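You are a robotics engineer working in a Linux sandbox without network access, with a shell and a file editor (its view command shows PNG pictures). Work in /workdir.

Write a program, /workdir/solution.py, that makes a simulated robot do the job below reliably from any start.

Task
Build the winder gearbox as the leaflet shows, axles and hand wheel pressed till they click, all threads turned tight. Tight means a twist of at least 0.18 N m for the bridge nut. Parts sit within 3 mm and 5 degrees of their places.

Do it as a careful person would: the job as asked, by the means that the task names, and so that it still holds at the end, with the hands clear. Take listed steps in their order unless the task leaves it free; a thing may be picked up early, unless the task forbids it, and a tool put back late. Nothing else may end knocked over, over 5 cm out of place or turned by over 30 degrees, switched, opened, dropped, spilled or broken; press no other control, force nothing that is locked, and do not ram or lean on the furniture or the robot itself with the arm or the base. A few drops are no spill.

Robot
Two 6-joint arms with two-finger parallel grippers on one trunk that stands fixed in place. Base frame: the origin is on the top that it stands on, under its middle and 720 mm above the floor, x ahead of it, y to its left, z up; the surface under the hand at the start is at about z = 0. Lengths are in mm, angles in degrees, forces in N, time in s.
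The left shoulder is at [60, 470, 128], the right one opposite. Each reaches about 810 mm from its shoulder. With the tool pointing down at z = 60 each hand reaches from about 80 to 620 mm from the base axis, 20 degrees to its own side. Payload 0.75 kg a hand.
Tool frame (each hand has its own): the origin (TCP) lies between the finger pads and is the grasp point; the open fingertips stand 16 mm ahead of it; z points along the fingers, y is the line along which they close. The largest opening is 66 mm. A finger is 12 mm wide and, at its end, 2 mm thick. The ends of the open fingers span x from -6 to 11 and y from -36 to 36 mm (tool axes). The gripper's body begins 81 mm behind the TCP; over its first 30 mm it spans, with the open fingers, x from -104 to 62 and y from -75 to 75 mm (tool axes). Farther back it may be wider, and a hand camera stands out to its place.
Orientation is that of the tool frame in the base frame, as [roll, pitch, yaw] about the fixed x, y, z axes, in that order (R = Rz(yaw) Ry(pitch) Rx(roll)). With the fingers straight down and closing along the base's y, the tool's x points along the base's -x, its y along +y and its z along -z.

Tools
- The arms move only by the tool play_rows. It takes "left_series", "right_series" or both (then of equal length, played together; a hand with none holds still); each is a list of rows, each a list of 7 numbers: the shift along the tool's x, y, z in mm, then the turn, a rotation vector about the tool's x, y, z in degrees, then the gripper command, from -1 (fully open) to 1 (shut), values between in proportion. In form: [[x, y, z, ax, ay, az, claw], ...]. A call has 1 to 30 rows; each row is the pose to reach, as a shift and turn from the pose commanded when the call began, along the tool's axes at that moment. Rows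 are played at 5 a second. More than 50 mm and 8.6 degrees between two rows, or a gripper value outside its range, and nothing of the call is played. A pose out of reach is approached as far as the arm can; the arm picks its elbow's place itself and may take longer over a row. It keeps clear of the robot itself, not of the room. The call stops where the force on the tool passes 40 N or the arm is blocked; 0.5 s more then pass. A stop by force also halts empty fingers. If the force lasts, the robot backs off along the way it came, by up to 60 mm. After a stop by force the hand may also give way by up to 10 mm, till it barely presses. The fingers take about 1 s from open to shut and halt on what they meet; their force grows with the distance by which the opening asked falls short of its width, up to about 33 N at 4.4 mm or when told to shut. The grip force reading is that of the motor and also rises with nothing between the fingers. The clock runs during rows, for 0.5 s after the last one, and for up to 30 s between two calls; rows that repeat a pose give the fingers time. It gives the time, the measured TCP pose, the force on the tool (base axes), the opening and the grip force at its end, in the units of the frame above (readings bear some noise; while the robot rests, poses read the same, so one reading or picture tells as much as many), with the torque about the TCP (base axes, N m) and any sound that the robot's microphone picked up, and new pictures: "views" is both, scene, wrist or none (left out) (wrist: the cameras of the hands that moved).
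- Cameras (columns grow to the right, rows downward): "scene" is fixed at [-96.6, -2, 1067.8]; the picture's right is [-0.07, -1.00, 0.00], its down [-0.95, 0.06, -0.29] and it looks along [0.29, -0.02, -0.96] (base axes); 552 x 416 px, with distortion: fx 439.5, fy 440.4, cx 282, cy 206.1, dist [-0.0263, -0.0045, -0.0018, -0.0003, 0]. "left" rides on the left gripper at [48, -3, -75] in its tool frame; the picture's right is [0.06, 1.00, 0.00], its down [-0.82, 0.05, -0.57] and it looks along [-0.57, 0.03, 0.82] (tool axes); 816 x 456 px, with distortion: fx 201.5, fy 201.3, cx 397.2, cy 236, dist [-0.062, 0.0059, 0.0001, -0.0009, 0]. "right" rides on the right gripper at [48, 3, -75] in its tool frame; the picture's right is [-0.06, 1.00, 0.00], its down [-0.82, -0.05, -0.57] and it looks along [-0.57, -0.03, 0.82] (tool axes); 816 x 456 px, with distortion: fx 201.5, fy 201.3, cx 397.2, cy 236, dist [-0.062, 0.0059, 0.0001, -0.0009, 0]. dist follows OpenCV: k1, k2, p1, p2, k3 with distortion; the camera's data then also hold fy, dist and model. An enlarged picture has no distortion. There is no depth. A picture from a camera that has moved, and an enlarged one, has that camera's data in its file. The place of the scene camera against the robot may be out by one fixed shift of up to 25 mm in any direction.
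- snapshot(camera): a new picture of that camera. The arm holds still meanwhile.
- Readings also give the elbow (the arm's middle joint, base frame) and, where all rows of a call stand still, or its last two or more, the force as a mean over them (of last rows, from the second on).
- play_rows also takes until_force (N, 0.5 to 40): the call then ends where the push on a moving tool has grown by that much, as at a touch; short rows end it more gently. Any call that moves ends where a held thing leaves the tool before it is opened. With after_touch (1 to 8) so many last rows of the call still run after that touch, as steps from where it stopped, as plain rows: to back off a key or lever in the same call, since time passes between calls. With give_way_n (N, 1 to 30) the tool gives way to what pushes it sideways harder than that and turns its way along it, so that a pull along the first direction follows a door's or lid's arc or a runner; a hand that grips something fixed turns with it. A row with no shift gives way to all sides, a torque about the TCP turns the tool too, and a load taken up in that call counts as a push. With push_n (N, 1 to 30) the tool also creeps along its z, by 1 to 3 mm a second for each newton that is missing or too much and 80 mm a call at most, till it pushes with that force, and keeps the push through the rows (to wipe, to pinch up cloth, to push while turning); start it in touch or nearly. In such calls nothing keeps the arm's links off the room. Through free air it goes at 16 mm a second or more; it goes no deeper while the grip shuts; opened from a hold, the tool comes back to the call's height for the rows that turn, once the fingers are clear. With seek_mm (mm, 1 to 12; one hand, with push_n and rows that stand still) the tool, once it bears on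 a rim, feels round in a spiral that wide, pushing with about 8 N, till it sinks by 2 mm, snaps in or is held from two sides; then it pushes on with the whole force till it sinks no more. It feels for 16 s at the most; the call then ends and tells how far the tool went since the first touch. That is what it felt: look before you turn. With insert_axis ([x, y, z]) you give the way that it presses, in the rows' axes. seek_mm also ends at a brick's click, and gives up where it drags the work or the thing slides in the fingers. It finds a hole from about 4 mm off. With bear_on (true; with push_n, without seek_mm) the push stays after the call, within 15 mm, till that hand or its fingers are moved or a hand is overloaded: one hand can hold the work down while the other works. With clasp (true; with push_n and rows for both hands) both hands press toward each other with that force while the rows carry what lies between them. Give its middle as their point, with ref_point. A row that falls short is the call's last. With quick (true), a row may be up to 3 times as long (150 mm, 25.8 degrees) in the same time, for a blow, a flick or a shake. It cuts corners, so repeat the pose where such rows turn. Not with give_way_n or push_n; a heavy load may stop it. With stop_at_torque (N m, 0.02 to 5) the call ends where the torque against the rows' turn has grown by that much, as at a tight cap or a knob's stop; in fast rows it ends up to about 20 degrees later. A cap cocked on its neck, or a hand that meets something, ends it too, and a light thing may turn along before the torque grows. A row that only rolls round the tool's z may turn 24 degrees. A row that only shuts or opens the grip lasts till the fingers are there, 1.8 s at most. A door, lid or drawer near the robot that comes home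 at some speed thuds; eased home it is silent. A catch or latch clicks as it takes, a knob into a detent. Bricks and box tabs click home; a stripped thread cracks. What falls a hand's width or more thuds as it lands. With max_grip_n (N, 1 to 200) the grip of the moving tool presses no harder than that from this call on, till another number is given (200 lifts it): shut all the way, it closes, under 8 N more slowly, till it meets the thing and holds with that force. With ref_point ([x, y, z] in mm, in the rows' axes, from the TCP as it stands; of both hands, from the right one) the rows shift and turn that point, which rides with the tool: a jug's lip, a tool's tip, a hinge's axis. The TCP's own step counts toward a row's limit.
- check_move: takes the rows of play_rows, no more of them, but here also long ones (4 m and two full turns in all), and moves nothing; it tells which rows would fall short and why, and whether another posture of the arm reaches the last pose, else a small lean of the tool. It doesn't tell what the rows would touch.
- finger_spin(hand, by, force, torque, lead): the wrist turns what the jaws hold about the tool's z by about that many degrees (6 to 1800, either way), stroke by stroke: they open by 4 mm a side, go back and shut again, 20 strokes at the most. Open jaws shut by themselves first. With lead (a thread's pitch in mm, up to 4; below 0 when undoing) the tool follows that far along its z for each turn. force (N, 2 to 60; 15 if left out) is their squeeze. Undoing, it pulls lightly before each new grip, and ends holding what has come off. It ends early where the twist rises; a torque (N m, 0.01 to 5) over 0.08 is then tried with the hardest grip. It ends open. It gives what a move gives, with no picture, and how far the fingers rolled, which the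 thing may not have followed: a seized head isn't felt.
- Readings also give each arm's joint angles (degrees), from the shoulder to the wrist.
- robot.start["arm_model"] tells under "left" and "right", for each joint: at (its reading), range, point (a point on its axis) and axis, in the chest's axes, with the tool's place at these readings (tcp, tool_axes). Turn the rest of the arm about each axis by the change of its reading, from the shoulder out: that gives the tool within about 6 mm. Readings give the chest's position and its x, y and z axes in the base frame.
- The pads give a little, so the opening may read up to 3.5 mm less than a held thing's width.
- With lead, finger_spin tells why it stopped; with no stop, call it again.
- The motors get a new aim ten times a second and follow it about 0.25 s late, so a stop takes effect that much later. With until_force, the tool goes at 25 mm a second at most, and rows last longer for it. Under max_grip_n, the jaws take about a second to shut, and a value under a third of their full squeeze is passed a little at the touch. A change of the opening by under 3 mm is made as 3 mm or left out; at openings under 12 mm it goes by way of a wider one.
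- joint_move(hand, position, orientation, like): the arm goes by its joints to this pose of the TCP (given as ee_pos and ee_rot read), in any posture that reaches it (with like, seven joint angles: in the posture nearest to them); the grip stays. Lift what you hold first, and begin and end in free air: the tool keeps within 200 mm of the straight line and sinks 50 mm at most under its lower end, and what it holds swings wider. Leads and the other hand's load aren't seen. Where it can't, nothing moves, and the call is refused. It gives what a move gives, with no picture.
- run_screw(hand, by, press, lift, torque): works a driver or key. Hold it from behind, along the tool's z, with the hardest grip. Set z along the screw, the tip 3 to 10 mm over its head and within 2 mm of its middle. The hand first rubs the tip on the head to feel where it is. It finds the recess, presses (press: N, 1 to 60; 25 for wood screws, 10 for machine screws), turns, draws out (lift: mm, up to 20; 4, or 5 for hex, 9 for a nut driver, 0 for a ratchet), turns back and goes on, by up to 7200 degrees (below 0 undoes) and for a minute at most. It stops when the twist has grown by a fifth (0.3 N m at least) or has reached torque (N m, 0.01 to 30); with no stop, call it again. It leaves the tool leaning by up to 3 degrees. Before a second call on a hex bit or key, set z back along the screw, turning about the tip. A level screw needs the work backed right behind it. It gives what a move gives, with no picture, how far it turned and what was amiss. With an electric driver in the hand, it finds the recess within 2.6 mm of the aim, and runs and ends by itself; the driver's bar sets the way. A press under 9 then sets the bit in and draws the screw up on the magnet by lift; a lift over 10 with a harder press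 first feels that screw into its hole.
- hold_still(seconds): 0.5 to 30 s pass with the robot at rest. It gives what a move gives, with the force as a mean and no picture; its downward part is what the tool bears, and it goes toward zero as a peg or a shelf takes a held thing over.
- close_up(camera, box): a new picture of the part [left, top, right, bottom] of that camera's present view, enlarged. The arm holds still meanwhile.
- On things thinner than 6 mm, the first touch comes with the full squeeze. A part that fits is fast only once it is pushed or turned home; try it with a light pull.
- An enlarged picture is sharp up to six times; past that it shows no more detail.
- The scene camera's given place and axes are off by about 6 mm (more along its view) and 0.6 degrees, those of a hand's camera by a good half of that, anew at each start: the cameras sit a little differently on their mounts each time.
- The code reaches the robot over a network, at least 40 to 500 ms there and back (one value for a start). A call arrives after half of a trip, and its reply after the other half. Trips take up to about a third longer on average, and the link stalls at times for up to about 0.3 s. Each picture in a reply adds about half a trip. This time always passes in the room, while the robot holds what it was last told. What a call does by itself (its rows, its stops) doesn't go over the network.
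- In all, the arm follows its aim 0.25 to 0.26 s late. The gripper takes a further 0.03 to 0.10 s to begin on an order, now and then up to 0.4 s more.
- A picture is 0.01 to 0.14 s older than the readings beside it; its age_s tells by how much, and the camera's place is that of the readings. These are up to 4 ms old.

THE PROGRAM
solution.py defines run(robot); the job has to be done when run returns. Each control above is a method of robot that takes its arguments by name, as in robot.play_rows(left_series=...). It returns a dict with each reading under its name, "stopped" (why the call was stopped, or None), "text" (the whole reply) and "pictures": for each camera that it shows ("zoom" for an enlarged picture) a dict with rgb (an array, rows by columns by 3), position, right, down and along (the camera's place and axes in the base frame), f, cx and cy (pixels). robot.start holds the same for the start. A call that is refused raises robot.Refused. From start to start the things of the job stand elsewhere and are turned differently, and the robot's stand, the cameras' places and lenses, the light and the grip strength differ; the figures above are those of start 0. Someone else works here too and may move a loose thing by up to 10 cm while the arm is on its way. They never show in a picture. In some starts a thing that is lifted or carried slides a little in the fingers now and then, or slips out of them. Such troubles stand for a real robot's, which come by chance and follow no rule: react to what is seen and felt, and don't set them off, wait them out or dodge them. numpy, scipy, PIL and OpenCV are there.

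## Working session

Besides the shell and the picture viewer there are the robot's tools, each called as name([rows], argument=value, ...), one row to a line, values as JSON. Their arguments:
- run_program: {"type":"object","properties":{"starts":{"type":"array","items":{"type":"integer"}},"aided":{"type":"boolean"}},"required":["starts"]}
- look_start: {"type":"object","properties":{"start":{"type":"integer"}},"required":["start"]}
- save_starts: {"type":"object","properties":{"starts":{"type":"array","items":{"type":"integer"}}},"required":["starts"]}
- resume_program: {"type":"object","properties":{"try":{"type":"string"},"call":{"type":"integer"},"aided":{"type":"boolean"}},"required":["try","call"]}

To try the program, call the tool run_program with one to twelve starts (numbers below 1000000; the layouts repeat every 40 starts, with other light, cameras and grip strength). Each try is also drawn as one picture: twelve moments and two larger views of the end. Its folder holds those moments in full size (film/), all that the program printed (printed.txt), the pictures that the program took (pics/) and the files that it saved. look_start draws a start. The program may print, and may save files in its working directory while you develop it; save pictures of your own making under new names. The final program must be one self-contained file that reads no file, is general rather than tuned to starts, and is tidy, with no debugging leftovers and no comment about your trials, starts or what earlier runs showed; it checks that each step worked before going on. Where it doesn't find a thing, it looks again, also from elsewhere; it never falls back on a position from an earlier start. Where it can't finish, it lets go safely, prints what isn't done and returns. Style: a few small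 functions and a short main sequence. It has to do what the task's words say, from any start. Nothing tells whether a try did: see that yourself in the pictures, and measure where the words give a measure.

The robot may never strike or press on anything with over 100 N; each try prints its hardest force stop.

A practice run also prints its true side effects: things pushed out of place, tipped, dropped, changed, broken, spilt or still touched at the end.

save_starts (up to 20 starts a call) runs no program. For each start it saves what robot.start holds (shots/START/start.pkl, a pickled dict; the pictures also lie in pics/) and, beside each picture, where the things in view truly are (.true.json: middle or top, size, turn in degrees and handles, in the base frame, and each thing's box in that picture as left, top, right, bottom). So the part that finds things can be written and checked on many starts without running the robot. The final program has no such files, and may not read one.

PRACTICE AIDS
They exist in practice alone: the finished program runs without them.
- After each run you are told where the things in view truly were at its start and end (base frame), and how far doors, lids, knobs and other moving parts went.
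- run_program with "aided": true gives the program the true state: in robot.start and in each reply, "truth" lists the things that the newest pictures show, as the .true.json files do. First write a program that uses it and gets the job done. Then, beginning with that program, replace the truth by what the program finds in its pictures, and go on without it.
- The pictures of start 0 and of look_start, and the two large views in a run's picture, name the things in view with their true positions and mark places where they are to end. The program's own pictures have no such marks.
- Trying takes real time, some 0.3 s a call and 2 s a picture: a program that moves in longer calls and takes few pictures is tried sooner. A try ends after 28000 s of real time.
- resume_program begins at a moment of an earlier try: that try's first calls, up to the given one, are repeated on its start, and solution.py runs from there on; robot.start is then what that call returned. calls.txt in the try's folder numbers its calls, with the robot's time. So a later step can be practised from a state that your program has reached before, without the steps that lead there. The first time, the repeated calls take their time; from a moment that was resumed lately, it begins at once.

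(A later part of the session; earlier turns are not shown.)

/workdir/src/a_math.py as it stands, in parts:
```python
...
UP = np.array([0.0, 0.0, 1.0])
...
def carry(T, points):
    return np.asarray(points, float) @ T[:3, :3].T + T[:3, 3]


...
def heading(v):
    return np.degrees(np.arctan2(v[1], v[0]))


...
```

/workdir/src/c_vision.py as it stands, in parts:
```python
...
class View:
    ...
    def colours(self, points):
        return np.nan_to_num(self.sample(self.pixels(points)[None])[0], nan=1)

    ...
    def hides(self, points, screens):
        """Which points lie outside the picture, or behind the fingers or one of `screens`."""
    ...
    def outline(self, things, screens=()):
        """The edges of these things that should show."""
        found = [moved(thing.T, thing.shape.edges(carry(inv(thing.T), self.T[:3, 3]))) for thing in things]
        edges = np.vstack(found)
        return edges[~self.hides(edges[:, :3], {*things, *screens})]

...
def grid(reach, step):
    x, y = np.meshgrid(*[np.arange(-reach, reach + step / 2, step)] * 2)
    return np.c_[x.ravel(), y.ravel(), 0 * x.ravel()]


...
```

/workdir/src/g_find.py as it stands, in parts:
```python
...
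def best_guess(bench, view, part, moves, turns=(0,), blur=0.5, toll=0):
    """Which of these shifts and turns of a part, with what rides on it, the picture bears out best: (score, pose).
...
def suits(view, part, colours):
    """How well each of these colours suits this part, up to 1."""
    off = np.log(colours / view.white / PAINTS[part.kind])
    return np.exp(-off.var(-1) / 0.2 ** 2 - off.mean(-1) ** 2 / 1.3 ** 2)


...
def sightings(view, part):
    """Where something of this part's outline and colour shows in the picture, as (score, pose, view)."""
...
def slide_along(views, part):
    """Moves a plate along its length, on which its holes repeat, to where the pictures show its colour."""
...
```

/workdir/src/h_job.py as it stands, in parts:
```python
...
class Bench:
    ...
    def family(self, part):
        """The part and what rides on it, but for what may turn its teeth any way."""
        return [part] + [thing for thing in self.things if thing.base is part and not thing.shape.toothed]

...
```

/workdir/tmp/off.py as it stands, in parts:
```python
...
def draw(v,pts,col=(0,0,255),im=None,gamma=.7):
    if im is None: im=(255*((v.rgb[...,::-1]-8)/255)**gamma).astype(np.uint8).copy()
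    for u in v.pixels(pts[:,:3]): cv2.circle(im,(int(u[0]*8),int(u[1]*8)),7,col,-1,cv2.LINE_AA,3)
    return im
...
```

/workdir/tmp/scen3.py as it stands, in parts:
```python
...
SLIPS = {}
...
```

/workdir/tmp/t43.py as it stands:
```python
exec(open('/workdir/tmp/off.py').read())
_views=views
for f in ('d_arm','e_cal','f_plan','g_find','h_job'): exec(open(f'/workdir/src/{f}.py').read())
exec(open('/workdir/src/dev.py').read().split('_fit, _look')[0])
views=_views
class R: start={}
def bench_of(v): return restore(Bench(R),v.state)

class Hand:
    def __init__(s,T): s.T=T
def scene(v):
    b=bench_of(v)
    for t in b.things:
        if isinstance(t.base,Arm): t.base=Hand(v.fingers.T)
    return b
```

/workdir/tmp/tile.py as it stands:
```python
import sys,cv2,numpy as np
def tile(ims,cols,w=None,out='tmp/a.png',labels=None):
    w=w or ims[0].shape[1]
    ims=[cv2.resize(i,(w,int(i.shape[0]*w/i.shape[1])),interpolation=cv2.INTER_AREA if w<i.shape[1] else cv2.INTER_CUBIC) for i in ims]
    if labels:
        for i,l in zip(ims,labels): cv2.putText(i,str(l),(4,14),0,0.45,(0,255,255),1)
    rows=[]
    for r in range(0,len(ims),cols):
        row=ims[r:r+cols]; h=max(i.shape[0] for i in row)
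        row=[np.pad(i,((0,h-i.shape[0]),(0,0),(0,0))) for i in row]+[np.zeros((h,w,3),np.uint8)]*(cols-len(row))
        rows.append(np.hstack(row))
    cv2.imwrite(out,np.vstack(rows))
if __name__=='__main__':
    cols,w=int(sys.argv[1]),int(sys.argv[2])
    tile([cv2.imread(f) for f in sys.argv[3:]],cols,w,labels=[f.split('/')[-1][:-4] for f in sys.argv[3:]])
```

```bash
cd /workdir; cat > tmp/rec.sh <<'EOF'
for f in /workdir/runs/$1*/out.txt; do echo "== $f"; grep -E "found (lying|upturned)|DROPPED|TROUBLE|RECOVERED|FAILED|stand up [lu]|let go|STOP|REFUSED|Error|rack hole|SLIPS" $f | grep -v "torque grew" | cut -c1-170; done
EOF
sh tmp/rec.sh 095_start16;  sh tmp/rec.sh 095_start17; cat runs/095_start16/printed.txt | tail; tail -5 runs/095_start16/calls.txt | cut -c1-200; ls runs/095_start16 | grep -v "^[ms][0-9]"
```

```text
== /workdir/runs/095_start16/out.txt
[0] SLIPS {'axle': (2, 0.6271135615792567), 'pillar': (0, 0.5736509565744079), 'hand wheel': (0, 0.23471259611082168)}
[130] DROPPED axle 0.63
[130] TROUBLE dropped on purpose
[169] rack hole [0.08 0.13]
[169] rack hole [0.02 0.26]
[169] rack hole [0.11 0.16]
[169] found lying axle 0.39 [379.59 155.44   0.  ] 113.00
[173] stand up lying axle 0.07 left 0.00 100 [110. 180.   0.] 1.11 180 [299.41  -6.15   5.53]
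[605] TROUBLE the output gear is not where it was
== /workdir/runs/095_start17/out.txt
[0] SLIPS {'axle': (0, 0.6075633534964848), 'long spacer': (0, 0.6421810919911513), 'nut': (0, 0.6312916859780388)}
[82] DROPPED axle 0.61
[82] TROUBLE dropped on purpose
[121] rack hole [0.11 0.21]
[121] found lying axle 0.32 [ 449.43 -537.8     0.  ] 90.00
[121] found lying axle 0.31 [ 449.85 -413.33    0.  ] 90.00
[121] found lying axle 0.31 [345.6  140.12   0.  ] 67.00
[125] stand up lying axle 24.02 left 0.00 100 [110. 180.   0.] 0.90 60 [ 241.66 -106.79    6.  ]
[130] TROUBLE the lying axle is not where it was
[169] rack hole [0.04 0.06 0.12]
[169] found lying axle 0.32 [440.79 363.13   0.  ] 90.00
[169] found lying axle 0.32 [ 446.22 -248.22    0.  ] 90.00
[169] found lying axle 0.29 [ 450.18 -164.88    0.  ] 90.00
[169] found lying axle 0.29 [ 449.43 -274.65    0.  ] 90.00
[169] found lying axle 0.27 [445.02 234.29   0.  ] 90.00
[169] found lying axle 0.27 [ 447.02 -299.42    0.  ] 90.00
[169] found lying axle 0.27 [468.88 106.42   0.  ] 77.00
[169] found lying axle 0.27 [447.39 230.49   0.  ] 90.00
[169] found lying axle 0.27 [ 449.43 -310.15    0.  ] 90.00
[169] found lying axle 0.27 [ 447.02 -283.62    0.  ] 90.00
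[169] found lying axle 0.26 [476.98 143.32   0.  ] 77.00
[169] found lying axle 0.26 [441.89 192.29   0.  ] 90.00
[169] found lying axle 0.26 [ 449.43 -286.45    0.  ] 90.00
[169] found lying axle 0.25 [438.99 474.43   0.  ] 81.00
[169] found lying axle 0.24 [440.69 558.49   0.  ] 90.00
[169] found lying axle 0.23 [ 490.12 -232.32    0.  ] 0.00
[169] found lying axle 0.23 [220.89 387.93   0.  ] 90.00
[173] found lying axle 0.23 [442.19 480.69   0.  ] 90.00
[173] found lying axle 0.21 [471.19 290.39   0.  ] 0.00
[173] found lying axle 0.21 [219.52 261.39   0.  ] 90.00
[177] stand up lying axle 0.21 left 0.00 100 [110. 180.   0.] 0.90 60 [ 241.66 -106.79    6.  ]
[184] TROUBLE the fingers missed the lying axle
[223] rack hole [0.02 0.05 0.11]
[223] found lying axle 0.40 [360.26 134.52   0.  ] 66.00
[227] stand up lying axle 0.84 left 0.00 100 [110. 180.   0.] 0.90 60 [ 241.66 -106.79    6.  ]
[234] TROUBLE the fingers missed the lying axle
[273] rack hole [0.03 0.08 0.11]
[273] found lying axle 0.44 [359.86 134.87   0.  ] 63.00
[277] stand up lying axle 0.76 left 0.00 100 [110. 180.   0.] 0.90 60 [ 241.66 -106.79    6.  ]
[555] DROPPED long spacer 0.64
[555] TROUBLE dropped on purpose
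[580] found lying long spacer 0.66 [304.62 129.81   0.  ] 120.00
[586] stand up lying long spacer 0.00 left 0.00 100 [110. 180.   0.] 1.27 60 [110. -60.   0.]
[616] let go [108.88 -60.17  12.19] [110.   -60.    12.67] [0.1, -0.9, 6.4] [-71.29  29.77 108.14 -88.98  38.25 125.56]
[879] TROUBLE the pillar is not where it was
[904] found lying pillar 0.44 [325.23 173.66   0.  ] 129.00
[910] stand up lying pillar 11.38 left 0.00 100 [110. 180.   0.] 1.22 60 [110. -60.   0.]
[940] let go [109.84 -59.91  22.76] [110.   -60.    23.31] [0.3, -2.4, 3.6] [-71.07  28.41 107.82 -86.57  38.61 122.82]
[1025] TROUBLE the nut is not where it was
[1055] TROUBLE the nut is not where it was
[1085] TROUBLE the nut is not where it was
[1091] TROUBLE undone ['fitting the nut', 'fitting the nut']
Setback: dropped on purpose
Setback: the output gear is not where it was
Setback: dropped on purpose
702 1368.7 s close_up
703 1372.4 s play_rows
704 1372.5 s close_up
705 1376.4 s play_rows
706 1376.5 s close_up
calls.txt
film
film.png
gl.pkl
out.txt
pics
printed.txt
solution.py
```

```bash
cd /workdir && free -m; cat /sys/fs/cgroup/memory.max /sys/fs/cgroup/memory.peak /sys/fs/cgroup/memory.events 2>/dev/null; dmesg 2>/dev/null | tail -5; df -h /workdir | tail -1; ulimit -a | grep -i "mem\|cpu"; ls -la --time-style=full-iso runs/095_start16/pics | tail -3; ls -la --time-style=full-iso runs/095_start16/{calls.txt,printed.txt,film.png,solution.py} runs/095_start17/{solution.py,film.png} runs/095_start18/{solution.py,film.png};  tail -32 runs/095_start16/calls.txt | head -12
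```

```text
               total        used        free      shared  buff/cache   available
Mem:            3984         346        3585          13         293        3637
Swap:              0           0           0
/dev/vda        252G  7.0G   75G   9% /
max locked memory           (kbytes, -l) 8192
max memory size             (kbytes, -m) unlimited
cpu time                   (seconds, -t) unlimited
virtual memory              (kbytes, -v) unlimited
-rw-r--r-- 1 agent agent 497794 1970-01-01 00:00:00.000000000 +0000 760_zoom.png
-rw-r--r-- 1 agent agent    196 1970-01-01 00:00:00.000000000 +0000 762_zoom.json
-rw-r--r-- 1 agent agent 484167 1970-01-01 00:00:00.000000000 +0000 762_zoom.png
-rw-r--r-- 1 agent agent   15462 1970-01-01 00:00:00.000000000 +0000 runs/095_start16/calls.txt
-rw-r--r-- 1 agent agent 1213425 1970-01-01 00:00:00.000000000 +0000 runs/095_start16/film.png
-rw-r--r-- 1 agent agent     101 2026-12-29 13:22:06.761852379 +0000 runs/095_start16/printed.txt
-rw-r--r-- 1 agent agent   96982 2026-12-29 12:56:20.230772757 +0000 runs/095_start16/solution.py
-rw-r--r-- 1 agent agent 1314251 1970-01-01 00:00:00.000000000 +0000 runs/095_start17/film.png
-rw-r--r-- 1 agent agent   96982 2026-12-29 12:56:33.397071698 +0000 runs/095_start17/solution.py
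-rw-r--r-- 1 agent agent 1360503 1970-01-01 00:00:00.000000000 +0000 runs/095_start18/film.png
-rw-r--r-- 1 agent agent   96982 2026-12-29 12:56:32.909520018 +0000 runs/095_start18/solution.py
675 1325.8 s play_rows
676 1325.9 s close_up
677 1327.7 s play_rows
678 1329.3 s play_rows
679 1330.4 s play_rows
680 1331.6 s play_rows
681 1333.0 s play_rows
682 1335.1 s play_rows
683 1336.1 s play_rows
684 1337.6 s play_rows
685 1341.4 s play_rows
686 1341.5 s close_up
```

```bash
cd /workdir && grep -A200 "^\[99[0-9]\]\|^\[10[0-2][0-9]\]" runs/095_start17/out.txt | grep -v "centre\|bear" | awk '!s[$0]++' | grep -E "nut|TROUBLE|settle|move|unhind" | cut -c1-150 | head -50; grep "found nut" runs/095_start17/out.txt
```

```text
[991] move bridge [390.79   3.26  12.  ] 4.01 right (-8, np.float64(89.69999999999997), np.float64(251.61319360115965)) True
[996] unhindered 6 0
[997]   fit settle 383 0.96 [-0.49 -0.36  1.36 -0.21]
[999]   fit settle 316 0.88 [-0.09  0.31  0.16  0.01]
[1018] ===== Step(name='nut', x=-115.0, z=70, entry=78) t 2037.50
[1018] move nut [290.09 169.27   0.  ] 0.00 left (0, 120, 105) False
[1022] unhindered 6 0
[1023]   fit settle 77 0.26 [ 0.18 -0.23  0.08 -0.82]
[1025]   fit settle 77 0.24 [-0.49  0.01 -0.04 -0.41]
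[1025] TROUBLE the nut is not where it was
[1050] found nut 0.46 [397.87 449.94   0.  ] 0.00
[1050] found nut 0.35 [289.17 167.94   0.  ] 7.50
[1050] ===== Step(name='nut', x=-115.0, z=70, entry=78) t 2106.30
[1050] move nut [289.17 167.94   0.  ] 0.00 left (0, 120, 105) False
[1054] unhindered 6 0
[1055]   fit settle 77 0.20 [ 0.17 -0.35  0.07 -1.28]
[1055] TROUBLE the nut is not where it was
[1080] found nut 0.58 [397.94 450.08   0.  ] 0.00
[1080] found nut 0.34 [291.22 168.93   0.  ] 22.50
[1080] ===== Step(name='nut', x=-115.0, z=70, entry=78) t 2183.90
[1080] move nut [291.22 168.93   0.  ] 0.00 left (0, 135, 105) False
[1084] unhindered 6 0
[1085]   fit settle 77 0.21 [-0.34  0.56  0.1   0.2 ]
[1085] TROUBLE the nut is not where it was
[1091] TROUBLE undone ['fitting the nut', 'fitting the nut']
[58] found nut 0.58 [279.76 164.46   0.  ] 22.50
[58] found nut 0.58 [397.47 450.17   0.  ] 0.00
[107] found nut 0.61 [277.17 166.16   0.  ] 22.50
[107] found nut 0.48 [397.87 450.36   0.  ] 0.00
[155] found nut 0.61 [279.87 166.03   0.  ] 22.50
[155] found nut 0.49 [397.81 449.41   0.  ] 0.00
[209] found nut 0.61 [279.26 166.61   0.  ] 22.50
[209] found nut 0.57 [397.77 449.61   0.  ] 0.00
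[259] found nut 0.58 [279.01 167.22   0.  ] 22.50
[259] found nut 0.58 [397.98 450.1    0.  ] 0.00
[342] found nut 0.60 [278.75 166.36   0.  ] 22.50
[342] found nut 0.49 [397.94 450.87   0.  ] 0.00
[580] found nut 0.49 [397.43 450.21   0.  ] 0.00
[580] found nut 0.37 [291.04 168.36   0.  ] 7.50
[645] found nut 0.58 [396.86 448.38   0.  ] 0.00
[645] found nut 0.31 [291.4 168.8   0. ] 15.00
[904] found nut 0.57 [397.93 450.79   0.  ] 0.00
[904] found nut 0.35 [290.03 169.17   0.  ] 0.00
[969] found nut 0.48 [398.  450.1   0. ] 0.00
[969] found nut 0.34 [290.09 169.27   0.  ] 0.00
[1050] found nut 0.46 [397.87 449.94   0.  ] 0.00
[1050] found nut 0.35 [289.17 167.94   0.  ] 7.50
[1080] found nut 0.58 [397.94 450.08   0.  ] 0.00
[1080] found nut 0.34 [291.22 168.93   0.  ] 22.50
```

```bash
cd /workdir && for s in 18 19 20 21; do sh tmp/rec.sh 095_start$s | grep -v "found lying axle 0.[12]" | head -48; done
```

```text
== /workdir/runs/095_start18/out.txt
[0] SLIPS {'axle': (1, 0.6580974322095318), 'short spacer': (0, 0.5946163348887253), 'output gear': (0, 0.21201843515552188)}
[117] DROPPED axle 0.66
[117] TROUBLE dropped on purpose
[160] rack hole [0.04 0.16]
[160] rack hole [0.11 0.37]
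[160] found lying axle 0.30 [ 437.67 -385.86    0.  ] 87.00
[160] found lying axle 0.30 [ 438.56 -545.97    0.  ] 90.00
[172] stand up lying axle 1.61 left 0.00 100 [110. 180.   0.] 1.09 60 [304.42 -12.81   5.65]
[179] TROUBLE the fingers missed the lying axle
[222] rack hole [ 0.    0.01  0.    0.02  0.06 -0.03  0.12  0.01  0.2   0.03]
[222] rack hole [ 0.02 -0.09  0.01  0.07  0.    0.01  0.12  0.04  0.03]
[222] found lying axle 0.31 [449.62 384.4    0.  ] 90.00
[222] found lying axle 0.31 [374.08 145.72   0.  ] 106.00
[226] stand up lying axle 0.21 left 0.00 100 [110. 180.   0.] 1.09 60 [304.42 -12.81   5.65]
[343] TROUBLE the axle is not where it was
[390] TROUBLE the axle is not where it was
[434] TROUBLE the axle is not to be seen
[480] TROUBLE the axle is not where it was
[527] TROUBLE the axle is not where it was
[574] TROUBLE the axle is not where it was
[618] TROUBLE the axle is not to be seen
[661] TROUBLE the axle is not to be seen
[707] TROUBLE the axle is not where it was
[713] TROUBLE undone ['fitting the axle', 'fitting the axle']
== /workdir/runs/095_start19/out.txt
[0] SLIPS {'axle': (3, 0.6459913493346463), 'long spacer': (0, 0.36023676372865), 'output gear': (0, 0.5499235114916561)}
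[162] DROPPED axle 0.65
[162] TROUBLE dropped on purpose
[201] rack hole [0.16 0.15]
[201] rack hole [0.15 0.06]
[201] rack hole [0.1  0.07]
[201] found lying axle 0.41 [303.34  65.76   0.  ] 67.00
[203] found lying axle 0.38 [302.07  64.63   0.  ] 64.00
[207] stand up lying axle 0.49 left 0.00 100 [110. 220.   0.] 1.25 160 [254.28  17.6    5.79]
[461] DROPPED long spacer 0.36
[461] TROUBLE dropped on purpose
[642] DROPPED output gear 0.55
[642] TROUBLE dropped on purpose
[669] found upturned output gear 0.25 [ 345.89 -189.97    0.  ] 7.50
[675] TROUBLE the output gear is not to be seen
[705] TROUBLE the output gear is not where it was
[735] TROUBLE the output gear is not where it was
[762] found upturned output gear 0.25 [ 346.27 -190.24    0.  ] 7.50
[768] TROUBLE the output gear is not to be seen
[795] found upturned output gear 0.25 [ 346.34 -190.21    0.  ] 7.50
[801] TROUBLE the output gear is not to be seen
[828] found upturned output gear 0.24 [ 345.57 -188.97    0.  ] 7.50
[833] TROUBLE the output gear is not where it was
[860] found upturned output gear 0.25 [ 346.35 -190.43    0.  ] 7.50
[865] TROUBLE the output gear is not where it was
[892] found upturned output gear 0.25 [ 346.   -190.46    0.  ] 7.50
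[896] stand up upturned output gear 0.00 right 0.00 260 [ 110. -180.    0.] 1.89 180 [ 110. -140.    0.]
[916] TROUBLE the upturned output gear is not where it was
[922] TROUBLE undone ['fitting the output gear', 'fitting the pillar']
== /workdir/runs/095_start20/out.txt
[0] SLIPS {'axle': (2, 0.476909038595909), 'input gear': (0, 0.5327603506286108), 'nut': (0, 0.36560959373596946)}
[143] DROPPED axle 0.48
[143] TROUBLE dropped on purpose
[190] rack hole [0.06 0.09]
[190] rack hole [0.04 0.11]
[190] found lying axle 0.47 [403.44  63.69   0.  ] 97.00
[190] found lying axle 0.37 [ 437.25 -420.43    0.  ] 90.00
[190] found lying axle 0.32 [ 435.55 -524.93    0.  ] 84.00
[190] found lying axle 0.32 [428.24 228.99   0.  ] 99.00
[194] stand up lying axle 0.90 left 0.00 160 [190. 420.   0.] 0.70 140 [ 287.21 -143.59    5.82]
[200] STOP stopped in row 5 (left hand): the force on the tool passed its limit at 45 N (the readings are from after the stop); the commanded pose is now the measured one
[200] TROUBLE stopped in row 5 (left hand): the force on the tool passed its limit at 45 N (the readings are from after the stop); the commanded pose is now the measured 
[240] rack hole [0.12 0.06]
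[240] rack hole [0.13 0.12]
[240] found lying axle 0.33 [454.55  -1.82   0.  ] 77.00
[240] found lying axle 0.33 [ 435.56 -266.9     0.  ] 90.00
[240] found lying axle 0.32 [427.5  228.92   0.  ] 99.00
[244] stand up lying axle 0.30 left 0.00 160 [190. 420.   0.] 0.70 140 [ 287.21 -143.59    5.82]
[251] TROUBLE the fingers missed the lying axle
[290] rack hole [0.08 0.   0.16]
[290] rack hole [-0.01  0.14  0.29  0.21]
[290] found lying axle 0.41 [428.3  227.13   0.  ] 99.00
[290] found lying axle 0.38 [427.47 216.59   0.  ] 81.00
[290] found lying axle 0.35 [ 437.25 -414.81    0.  ] 90.00
[290] found lying axle 0.34 [404.2   61.93   0.  ] 97.00
[290] found lying axle 0.34 [433.21 -48.77   0.  ] 89.00
[290] found lying axle 0.31 [ 436.35 -525.21    0.  ] 84.00
[290] found lying axle 0.30 [433.55 145.22   0.  ] 99.00
[294] stand up lying axle 0.30 left 0.00 160 [190. 420.   0.] 0.70 140 [ 287.21 -143.59    5.82]
[301] TROUBLE the fingers missed the lying axle
[340] rack hole [ 0.09 -0.01  0.13]
[340] rack hole [0.02 0.01 0.2 ]
[340] found lying axle 0.42 [428.97 226.66   0.  ] 99.00
[340] found lying axle 0.35 [433.64 -45.73   0.  ] 89.00
[340] found lying axle 0.32 [ 438.31 -473.83    0.  ] 90.00
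[340] found lying axle 0.31 [ 210.91 -266.73    0.  ] 90.00
[346] found lying axle 0.30 [430.27 401.56   0.  ] 90.00
[352] stand up lying axle 0.23 left 0.00 160 [190. 420.   0.] 0.70 140 [ 287.21 -143.59    5.82]
[359] TROUBLE the fingers missed the lying axle
[398] rack hole [0.11 0.06]
[398] rack hole [-0.01  0.07]
[398] found lying axle 0.38 [ 437.42 -426.85    0.  ] 90.00
[398] found lying axle 0.32 [404.15  64.05   0.  ] 91.00
[402] stand up lying axle 0.24 left 0.00 160 [190. 420.   0.] 0.70 140 [ 287.21 -143.59    5.82]
[409] TROUBLE the fingers missed the lying axle
[448] rack hole [0.08 0.08]
[448] rack hole [0.07 0.1 ]
== /workdir/runs/095_start21/out.txt
[0] SLIPS {'axle': (2, 0.44216646577019425), 'input gear': (0, 0.12178812298946394), 'short spacer': (0, 0.5438626521113386)}
[148] DROPPED axle 0.44
[148] TROUBLE dropped on purpose
[191] rack hole [0.11 0.09]
[191] rack hole [0.06 0.12]
[191] found lying axle 0.30 [450.67 131.7    0.  ] 90.00
[196] stand up lying axle 23.85 left 0.00 100 [110. 180.   0.] 0.59 80 [ 138.77 -189.88    5.48]
[202] TROUBLE the lying axle is not where it was
[245] rack hole [0.13 0.16]
[245] rack hole [0.04 0.05 0.23]
[245] found lying axle 0.48 [343.91  -7.59   0.  ] 93.00
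[251] stand up lying axle 1.41 right 0.04 280 [150. -60.   0.] 1.53 180 [ 230.92 -131.56    5.49]
[522] DROPPED short spacer 0.54
[522] TROUBLE dropped on purpose
[675] DROPPED input gear 0.12
[675] TROUBLE dropped on purpose
```

```bash
cd /workdir && for s in 16 17 18 19 20 21; do echo == $s; python3 - <<EOF
import re
L=open('runs/095_start$s/out.txt').read().split('\n')
cur=None
for l in L:
    if 'found' in l:
        if cur and len(cur)>1: print(' '.join(cur))
        cur=[l] if ('lying' in l or 'upturned' in l) else None
    elif cur is not None:
        m=re.search(r'fit settle \d+ ([\d.]+)',l)
        if m: cur.append(m.group(1))
        elif 'confirm' in l: cur.append(l.split('] ',1)[1])
        elif 'gripped' in l: cur.append('| '+l.split('] ',1)[1][:13])
        elif 'stand up' in l: cur.append('| SU')
        elif 'TROUBLE' in l or '=====' in l: print(' '.join(cur), l[-40:]); cur=None
EOF
done | cut -c1-250
```

```text
== 16
[169] found lying axle 0.39 [379.59 155.44   0.  ] 113.00 0.40 0.47 confirm [377.94 155.73  -0.42] | SU 0.35 0.37 | gripped 4.50  0.40 0.44 | gripped 4.40 
== 17
[121] found lying axle 0.31 [345.6  140.12   0.  ] 67.00 0.42 0.64 confirm [346.37 142.96  -0.87] | SU 0.52 0.15 OUBLE the lying axle is not where it was
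[169] found lying axle 0.23 [220.89 387.93   0.  ] 90.00 0.53 0.39 confirm [221.42 389.32  -4.81]
[173] found lying axle 0.21 [219.52 261.39   0.  ] 90.00 0.34 0.33 confirm [223.73 248.99  -2.45] | SU 0.34 0.36 | gripped 0.00  ROUBLE the fingers missed the lying axle
[223] found lying axle 0.40 [360.26 134.52   0.  ] 66.00 0.38 0.33 confirm [360.75 136.63  -1.33] | SU 0.40 0.33 | gripped 0.00  ROUBLE the fingers missed the lying axle
[273] found lying axle 0.44 [359.86 134.87   0.  ] 63.00 0.33 0.57 confirm [360.48 139.16  -0.82] | SU 0.27 0.41 | gripped 4.40  0.40 0.38 | gripped 4.40 
[580] found lying long spacer 0.66 [304.62 129.81   0.  ] 120.00 0.78 0.80 confirm [303.09 130.55  -0.21] | SU 0.83 0.79 | gripped 11.80 0.59 0.72 | gripped 11.80
[904] found lying pillar 0.44 [325.23 173.66   0.  ] 129.00 0.68 0.59 confirm [325.04 174.05   0.8 ] | SU 0.65 0.66 | gripped 12.20 0.63 0.65 | gripped 12.20
== 18
[160] found lying axle 0.27 [ 217.64 -246.3     0.  ] 90.00 0.40 0.55 confirm [ 217.56 -258.17  -30.64]
[166] found lying axle 0.26 [231.15 383.72   0.  ] 90.00 0.55 0.37 confirm [231.2  373.52  -0.86] | SU 0.53 0.56 | gripped 0.00  ROUBLE the fingers missed the lying axle
[222] found lying axle 0.31 [374.08 145.72   0.  ] 106.00 0.53 0.78 confirm [375.12 145.34  -2.17] | SU 0.47 0.47 | gripped 4.60  0.52 0.34 | gripped 4.80 
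== 19
[201] found lying axle 0.41 [303.34  65.76   0.  ] 67.00 0.23
[203] found lying axle 0.38 [302.07  64.63   0.  ] 64.00 0.29 0.35 confirm [304.81  62.47  -2.17] | SU 0.26 0.36 | gripped 4.70  0.27 0.26 | gripped 4.70 
[669] found upturned output gear 0.25 [ 345.89 -189.97    0.  ] 7.50 0.24
[762] found upturned output gear 0.25 [ 346.27 -190.24    0.  ] 7.50 0.22
[795] found upturned output gear 0.25 [ 346.34 -190.21    0.  ] 7.50 0.20
[828] found upturned output gear 0.24 [ 345.57 -188.97    0.  ] 7.50 0.23
[860] found upturned output gear 0.25 [ 346.35 -190.43    0.  ] 7.50 0.20
[892] found upturned output gear 0.25 [ 346.   -190.46    0.  ] 7.50 0.28 0.33 confirm [ 344.95 -189.01    3.53] | SU 0.60 0.76 | gripped 50.20 0.24 upturned output gear is not where it was
== 20
[190] found lying axle 0.25 [381.3  561.45   0.  ] 90.00 0.61 0.67 confirm [379.04 563.61  -4.32] | SU 0.46 0.40 e commanded pose is now the measured one
[240] found lying axle 0.28 [213.6  311.38   0.  ] 90.00 0.56 0.55 confirm [213.84 309.75  -2.42] | SU 0.58 0.62 | gripped 0.00  ROUBLE the fingers missed the lying axle
[290] found lying axle 0.29 [214.01 310.3    0.  ] 90.00 0.62 0.55 confirm [213.71 310.21  -1.36] | SU 0.60 0.61 | gripped 0.00  ROUBLE the fingers missed the lying axle
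[340] found lying axle 0.31 [ 210.91 -266.73    0.  ] 90.00 0.46 0.35 confirm [ 216.87 -269.31  -10.22]
[346] found lying axle 0.29 [210.55 277.83   0.  ] 90.00 0.54 0.41 confirm [213.79 276.82   1.17] | SU 0.43 0.43 | gripped 0.00  ROUBLE the fingers missed the lying axle
[398] found lying axle 0.25 [211.35 268.15   0.  ] 99.00 0.45 0.49 confirm [211.63 282.64  23.2 ] | SU 0.40 0.28 | gripped 0.00  ROUBLE the fingers missed the lying axle
[448] found lying axle 0.29 [213.   310.22   0.  ] 93.00 0.59 0.53 confirm [213.67 310.26  -1.29] | SU 0.57 0.54 | gripped 0.00  ROUBLE the fingers missed the lying axle
[502] found lying axle 0.29 [210.1  267.06   0.  ] 93.00 0.52 0.38 confirm [213.62 277.72   0.83] | SU 0.44 0.43 | gripped 0.00  ROUBLE the fingers missed the lying axle
[552] found lying axle 0.31 [ 208.61 -263.7     0.  ] 90.00 0.45 0.39 confirm [ 216.24 -271.31    1.85] | SU 0.39 0.48 | gripped 0.00  ROUBLE the fingers missed the lying axle
[614] found lying axle 0.28 [ 211.59 -262.91    0.  ] 93.00 0.46 0.33 confirm [ 216.46 -269.92   -7.41]
[620] found lying axle 0.24 [210.96 269.29   0.  ] 93.00 0.49 0.42 confirm [213.65 276.67  -1.04] | SU 0.58 0.48 | gripped 0.00  ROUBLE the fingers missed the lying axle
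[672] found lying axle 0.28 [210.13 267.1    0.  ] 93.00 0.52 0.43 confirm [213.79 277.6   -1.51] | SU 0.57 0.60 | gripped 0.00  ROUBLE the fingers missed the lying axle
[722] found lying axle 0.29 [210.74 276.3    0.  ] 90.00 0.51 0.40 confirm [213.52 289.15   3.9 ] | SU 0.39 0.41 | gripped 0.00  ROUBLE the fingers missed the lying axle
== 21
[191] found lying axle 0.28 [218.48 193.26   0.  ] 90.00 0.38 0.43 confirm [219.53 192.62  -2.1 ] | SU 0.39 0.22 OUBLE the lying axle is not where it was
[245] found lying axle 0.48 [343.91  -7.59   0.  ] 93.00 0.32 0.72 confirm [344.36  -9.59  -1.54] | SU 0.42 0.46 | gripped 4.50  0.31 0.56 | gripped 4.50 
```

```bash
cd /workdir && python3 tmp/tile.py 3 600 runs/095_start17/m1023_settle.jpg runs/095_start17/m1025_settle.jpg runs/095_start19/m67[0-5]_settle.jpg runs/095_start19/m70[0-5]_settle.jpg runs/095_start19/m91[0-6]_*.jpg; ls runs/095_start19/m67[0-5]_settle.jpg runs/095_start19/m70[0-5]_settle.jpg runs/095_start19/m91[0-6]_*.jpg
```

```text
runs/095_start19/m671_settle.jpg
runs/095_start19/m673_settle.jpg
runs/095_start19/m675_settle.jpg
runs/095_start19/m705_settle.jpg
runs/095_start19/m916_settle.jpg
```

View /workdir/tmp/a.png

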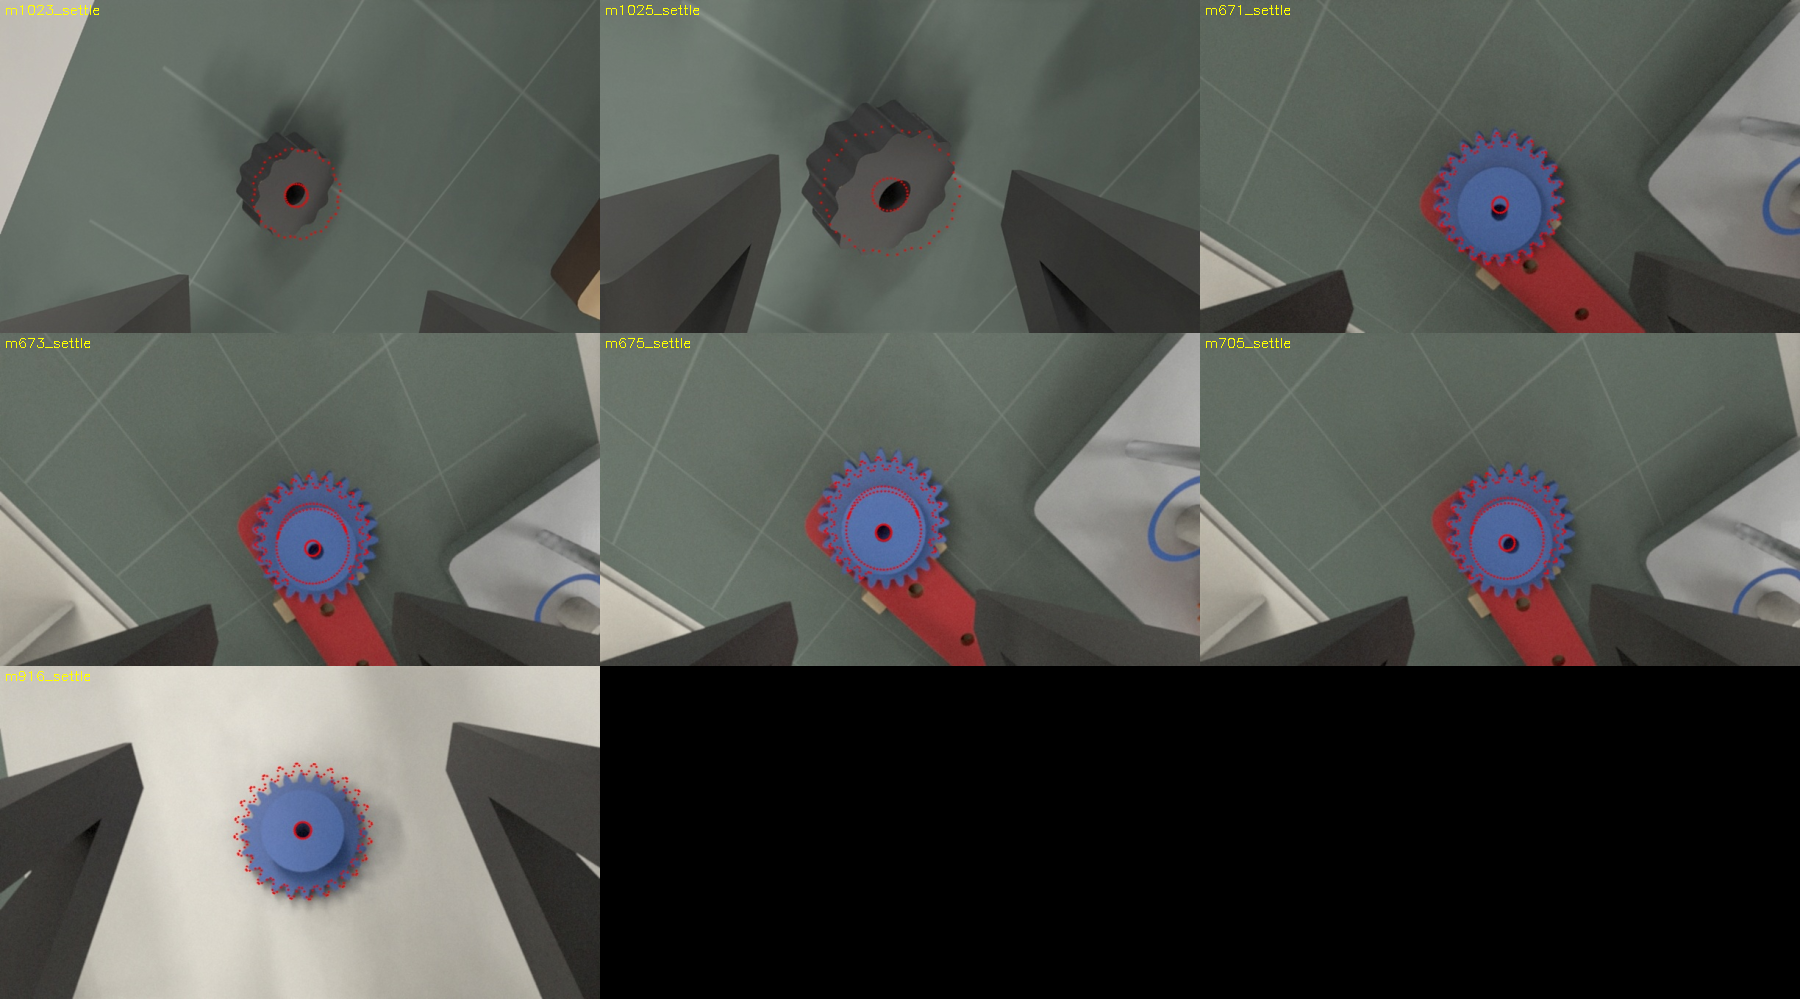

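```bash
cd /workdir && grep -E "found rack|TROUBLE|move axle|bed there" runs/095_start18/out.txt | cut -c1-120 | head -50; grep -h "found rack" runs/09[0-5]*/out.txt | awk '{print $4}' | sort | uniq -c | awk '{printf "%s:%s ",$2,$1}'; grep -h "gripped" runs/095_start17/out.txt | head -8
```

```text
[57] bed there 0.87
[57] found rack 0.49 [413.63 260.35   0.  ] 89.00
[75] move axle [414.96 336.34   6.  ] 4.22 left (24, 135, 120) True
[106] move axle [411.47 186.34   5.7 ] 3.31 left (-8, 45, 240) True
[117] TROUBLE dropped on purpose
[142] bed there 0.74
[142] found rack 0.22 [411.99 216.8    0.  ] 90.10
[179] TROUBLE the fingers missed the lying axle
[204] bed there 0.88
[204] found rack 0.21 [413.43 231.72   0.  ] 89.70
[204] found rack 0.21 [413.24 231.23   0.  ] 89.70
[293] bed there 0.69
[293] found rack 0.27 [412.47 231.07   0.  ] -91.30
[311] move axle [303.72 -13.52   5.99] 0.13 right (0, 240, 240) True
[338] move axle [411.61 193.08   6.  ] 2.88 left (-8, 45, 225) True
[343] TROUBLE the axle is not where it was
[369] bed there 0.71
[369] found rack 0.27 [412.38 230.52   0.  ] 88.70
[387] move axle [411.52 192.53   6.  ] 2.87 left (-8, 45, 225) True
[390] TROUBLE the axle is not where it was
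[416] bed there 0.64
[416] found rack 0.21 [411.5 184.5   0. ] -90.30
[416] found rack 0.17 [412.83 215.14   0.  ] 88.70
[416] found rack 0.15 [417.97 213.25   0.  ] 89.00
[416] found rack 0.11 [418.   179.48   0.  ] -91.70
[434] TROUBLE the axle is not to be seen
[459] bed there 0.81
[459] found rack 0.23 [413.34 230.67   0.  ] 89.70
[477] move axle [413.14 192.67   6.  ] 2.88 left (-8, 45, 225) True
[480] TROUBLE the axle is not where it was
[506] bed there 0.72
[506] found rack 0.27 [414.44 230.05   0.  ] -91.00
[524] move axle [413.78 192.06   6.  ] 2.88 left (-8, 45, 225) True
[527] TROUBLE the axle is not where it was
[553] bed there 0.69
[553] found rack 0.26 [412.76 231.77   0.  ] 88.30
[571] move axle [411.64 193.78   6.  ] 2.88 left (-8, 45, 225) True
[574] TROUBLE the axle is not where it was
[600] bed there 0.66
[600] found rack 0.19 [412.29 216.77   0.  ] 90.10
[600] found rack 0.14 [417.55 181.04   0.  ] 89.00
[600] found rack 0.10 [418.14 180.48   0.  ] -91.70
[618] TROUBLE the axle is not to be seen
[643] bed there 0.80
[643] found rack 0.21 [413.28 230.5    0.  ] -90.30
[643] found rack 0.21 [413.27 230.7    0.  ] -91.00
[661] TROUBLE the axle is not to be seen
[686] bed there 0.77
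[686] found rack 0.29 [412.67 228.31   0.  ] -91.00
[704] move axle [412.01 190.31   6.  ] 2.87 left (-8, 45, 225) True
0.10:1 0.11:1 0.14:1 0.15:1 0.17:1 0.19:3 0.21:7 0.22:1 0.23:1 0.26:1 0.27:3 0.29:1 0.32:1 0.34:1 0.39:1 0.42:2 0.43:3 0.45:1 0.46:5 0.47:1 0.48:4 0.49:8 0.50:10 0.51:2 0.52:2 0.53:3 0.54:7 0.55:9 0.56:2 0.57:5 0.58:3 0.61:4 0.62:4 0.63:3 0.64:4 0.65:4 0.69:1 0.70:2 0.71:3 0.72:5 0.73:2 0.76:1 0.77:1 [79] gripped 4.40 [-1.42 -1.72 25.26]
[184] gripped 0.00 [ 1.13 -0.65  1.85]
[234] gripped 0.00 [ 0.43 -2.71  6.98]
[284] gripped 4.40 [-0.83  0.99  0.92]
[301] gripped 4.40 [-0.43 -4.01  3.08]
[365] gripped 4.40 [-0.48 -0.95 26.13]
[391] gripped 4.40 [-0.48 -0.94 24.9 ]
[420] gripped 4.40 [ 0.77 -0.66 26.17]
```

```bash
cd /workdir && cat > tmp/t156.py <<'EOF'
exec(open('/workdir/tmp/t43.py').read())
def P(*a): print(*a)
V=[v for v in views('095_start18') if v.who=='tour' and 120<v.n<=142]
b=scene(V[-1]); part=b.rack; T0=part.T.copy(); print(T0[:3,3])
x=np.arange(-130,130,10)
line=carry(T0,np.outer(x,(1,0,0))+UP*24)
for v in V: print(v.n,''.join('  . ' if h else '%4d'%(100*s) for h,s in zip(v.hides(line,[]),suits(v,part,v.colours(line)))))
S=sorted((s for view in V for s in sightings(view,part)),key=first,reverse=True)[:6]
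for score,T,view in S:
    part.T=T
    print('sighting',round(score,2),T[:3,3],heading(T[:3,0]),view.n)
    part.T = best_guess(b, view, part, grid(24, 2), np.arange(-12, 13, 3), 1.2)[1]
    print('  coarse',part.place,heading(part.T[:3,0]))
    slide_along(V, part)
    print('  slid',part.place)
part.T=T0
ims=[draw(v,v.outline(b.family(part))) for v in V if len(v.outline([part]))>20][:4]
ims+=[ims[0]*0]*(4-len(ims))
cv2.imwrite('tmp/a.png',np.vstack([np.hstack(ims[:2]),np.hstack(ims[2:])]))
EOF
python3 tmp/t156.py
```

```text
[413.34 260.44  -0.42]
122   26  28  26  26  98  99  98  98  98  65  77  91  98  77  80  90  97  .   .   .   .   .   .   .   .   . 
124   .   .   .   .   .   .   .   .   .   .   .   .   .   .   .   .   .   .   .   .   .   .   .   .   .   . 
126   .   .   .   .   .   .   .   .   .   .   .   .   .   .   .   .   .   .   .   .   .   .   .   .   .   . 
128   29  29  28  27  94  88  95  95  97  96  86  91  96  92  90  91  95  90  96  95  99  93  95  14  21  25
130   .   .   .   .   .   .   .   .   .   .   .   .   98  87  90  95  99  86  97  99  98  91  93  35  13  20
134   .   .   .   .   .   .   .   .   .   .   .   .   .   .   .   .   .   .   .   .   .   .   .   .   .   . 
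136   .   .   .   .   .   .   .   .   .   .   .   .   .   .   .   .   .   .   .   .   .   .   .   .   .   . 
138   .   .   .   .   .   .   .   .   .   .   .   .   .   .   .   .   .   .   .   .   .   .   .   .   .   . 
140   .   .   .   .   .   .   .   .   .   .   .   .   .   .   .   .   .   .   .   .   .   .   .   .   .   . 
142   .   .   .   .   .   .   .   .   .   .   .   .   .   .   .   .   .   .   .   .   .   .   .   .   .   . 
sighting 0.51 [409.06 261.72   0.  ] 80.0 128
  coarse [411.06 261.72   0.  ] 89.0
  slid [409.55 175.23   0.  ]
sighting 0.46 [410.24 237.87   0.  ] 100.0 122
  coarse [414.24 259.87   0.  ] 88.0
  slid [411.95 194.41   0.  ]
sighting 0.44 [409.06 260.22   0.  ] 100.0 128
  coarse [413.06 260.22   0.  ] 88.0
  slid [411.92 227.74   0.  ]
sighting 0.42 [406.68 269.92   0.  ] 80.0 130
  coarse [410.68 261.92   0.  ] 89.0
  slid [410.27 237.92   0.  ]
sighting 0.39 [414.18 272.92   0.  ] 100.0 130
  coarse [412.18 260.92   0.  ] 91.0
  slid [413.15 205.43   0.  ]
sighting 0.34 [404.24 216.87   0.  ] 80.0 122
  coarse [412.24 220.87   0.  ] 89.0
  slid [411.41 173.37   0.  ]
```

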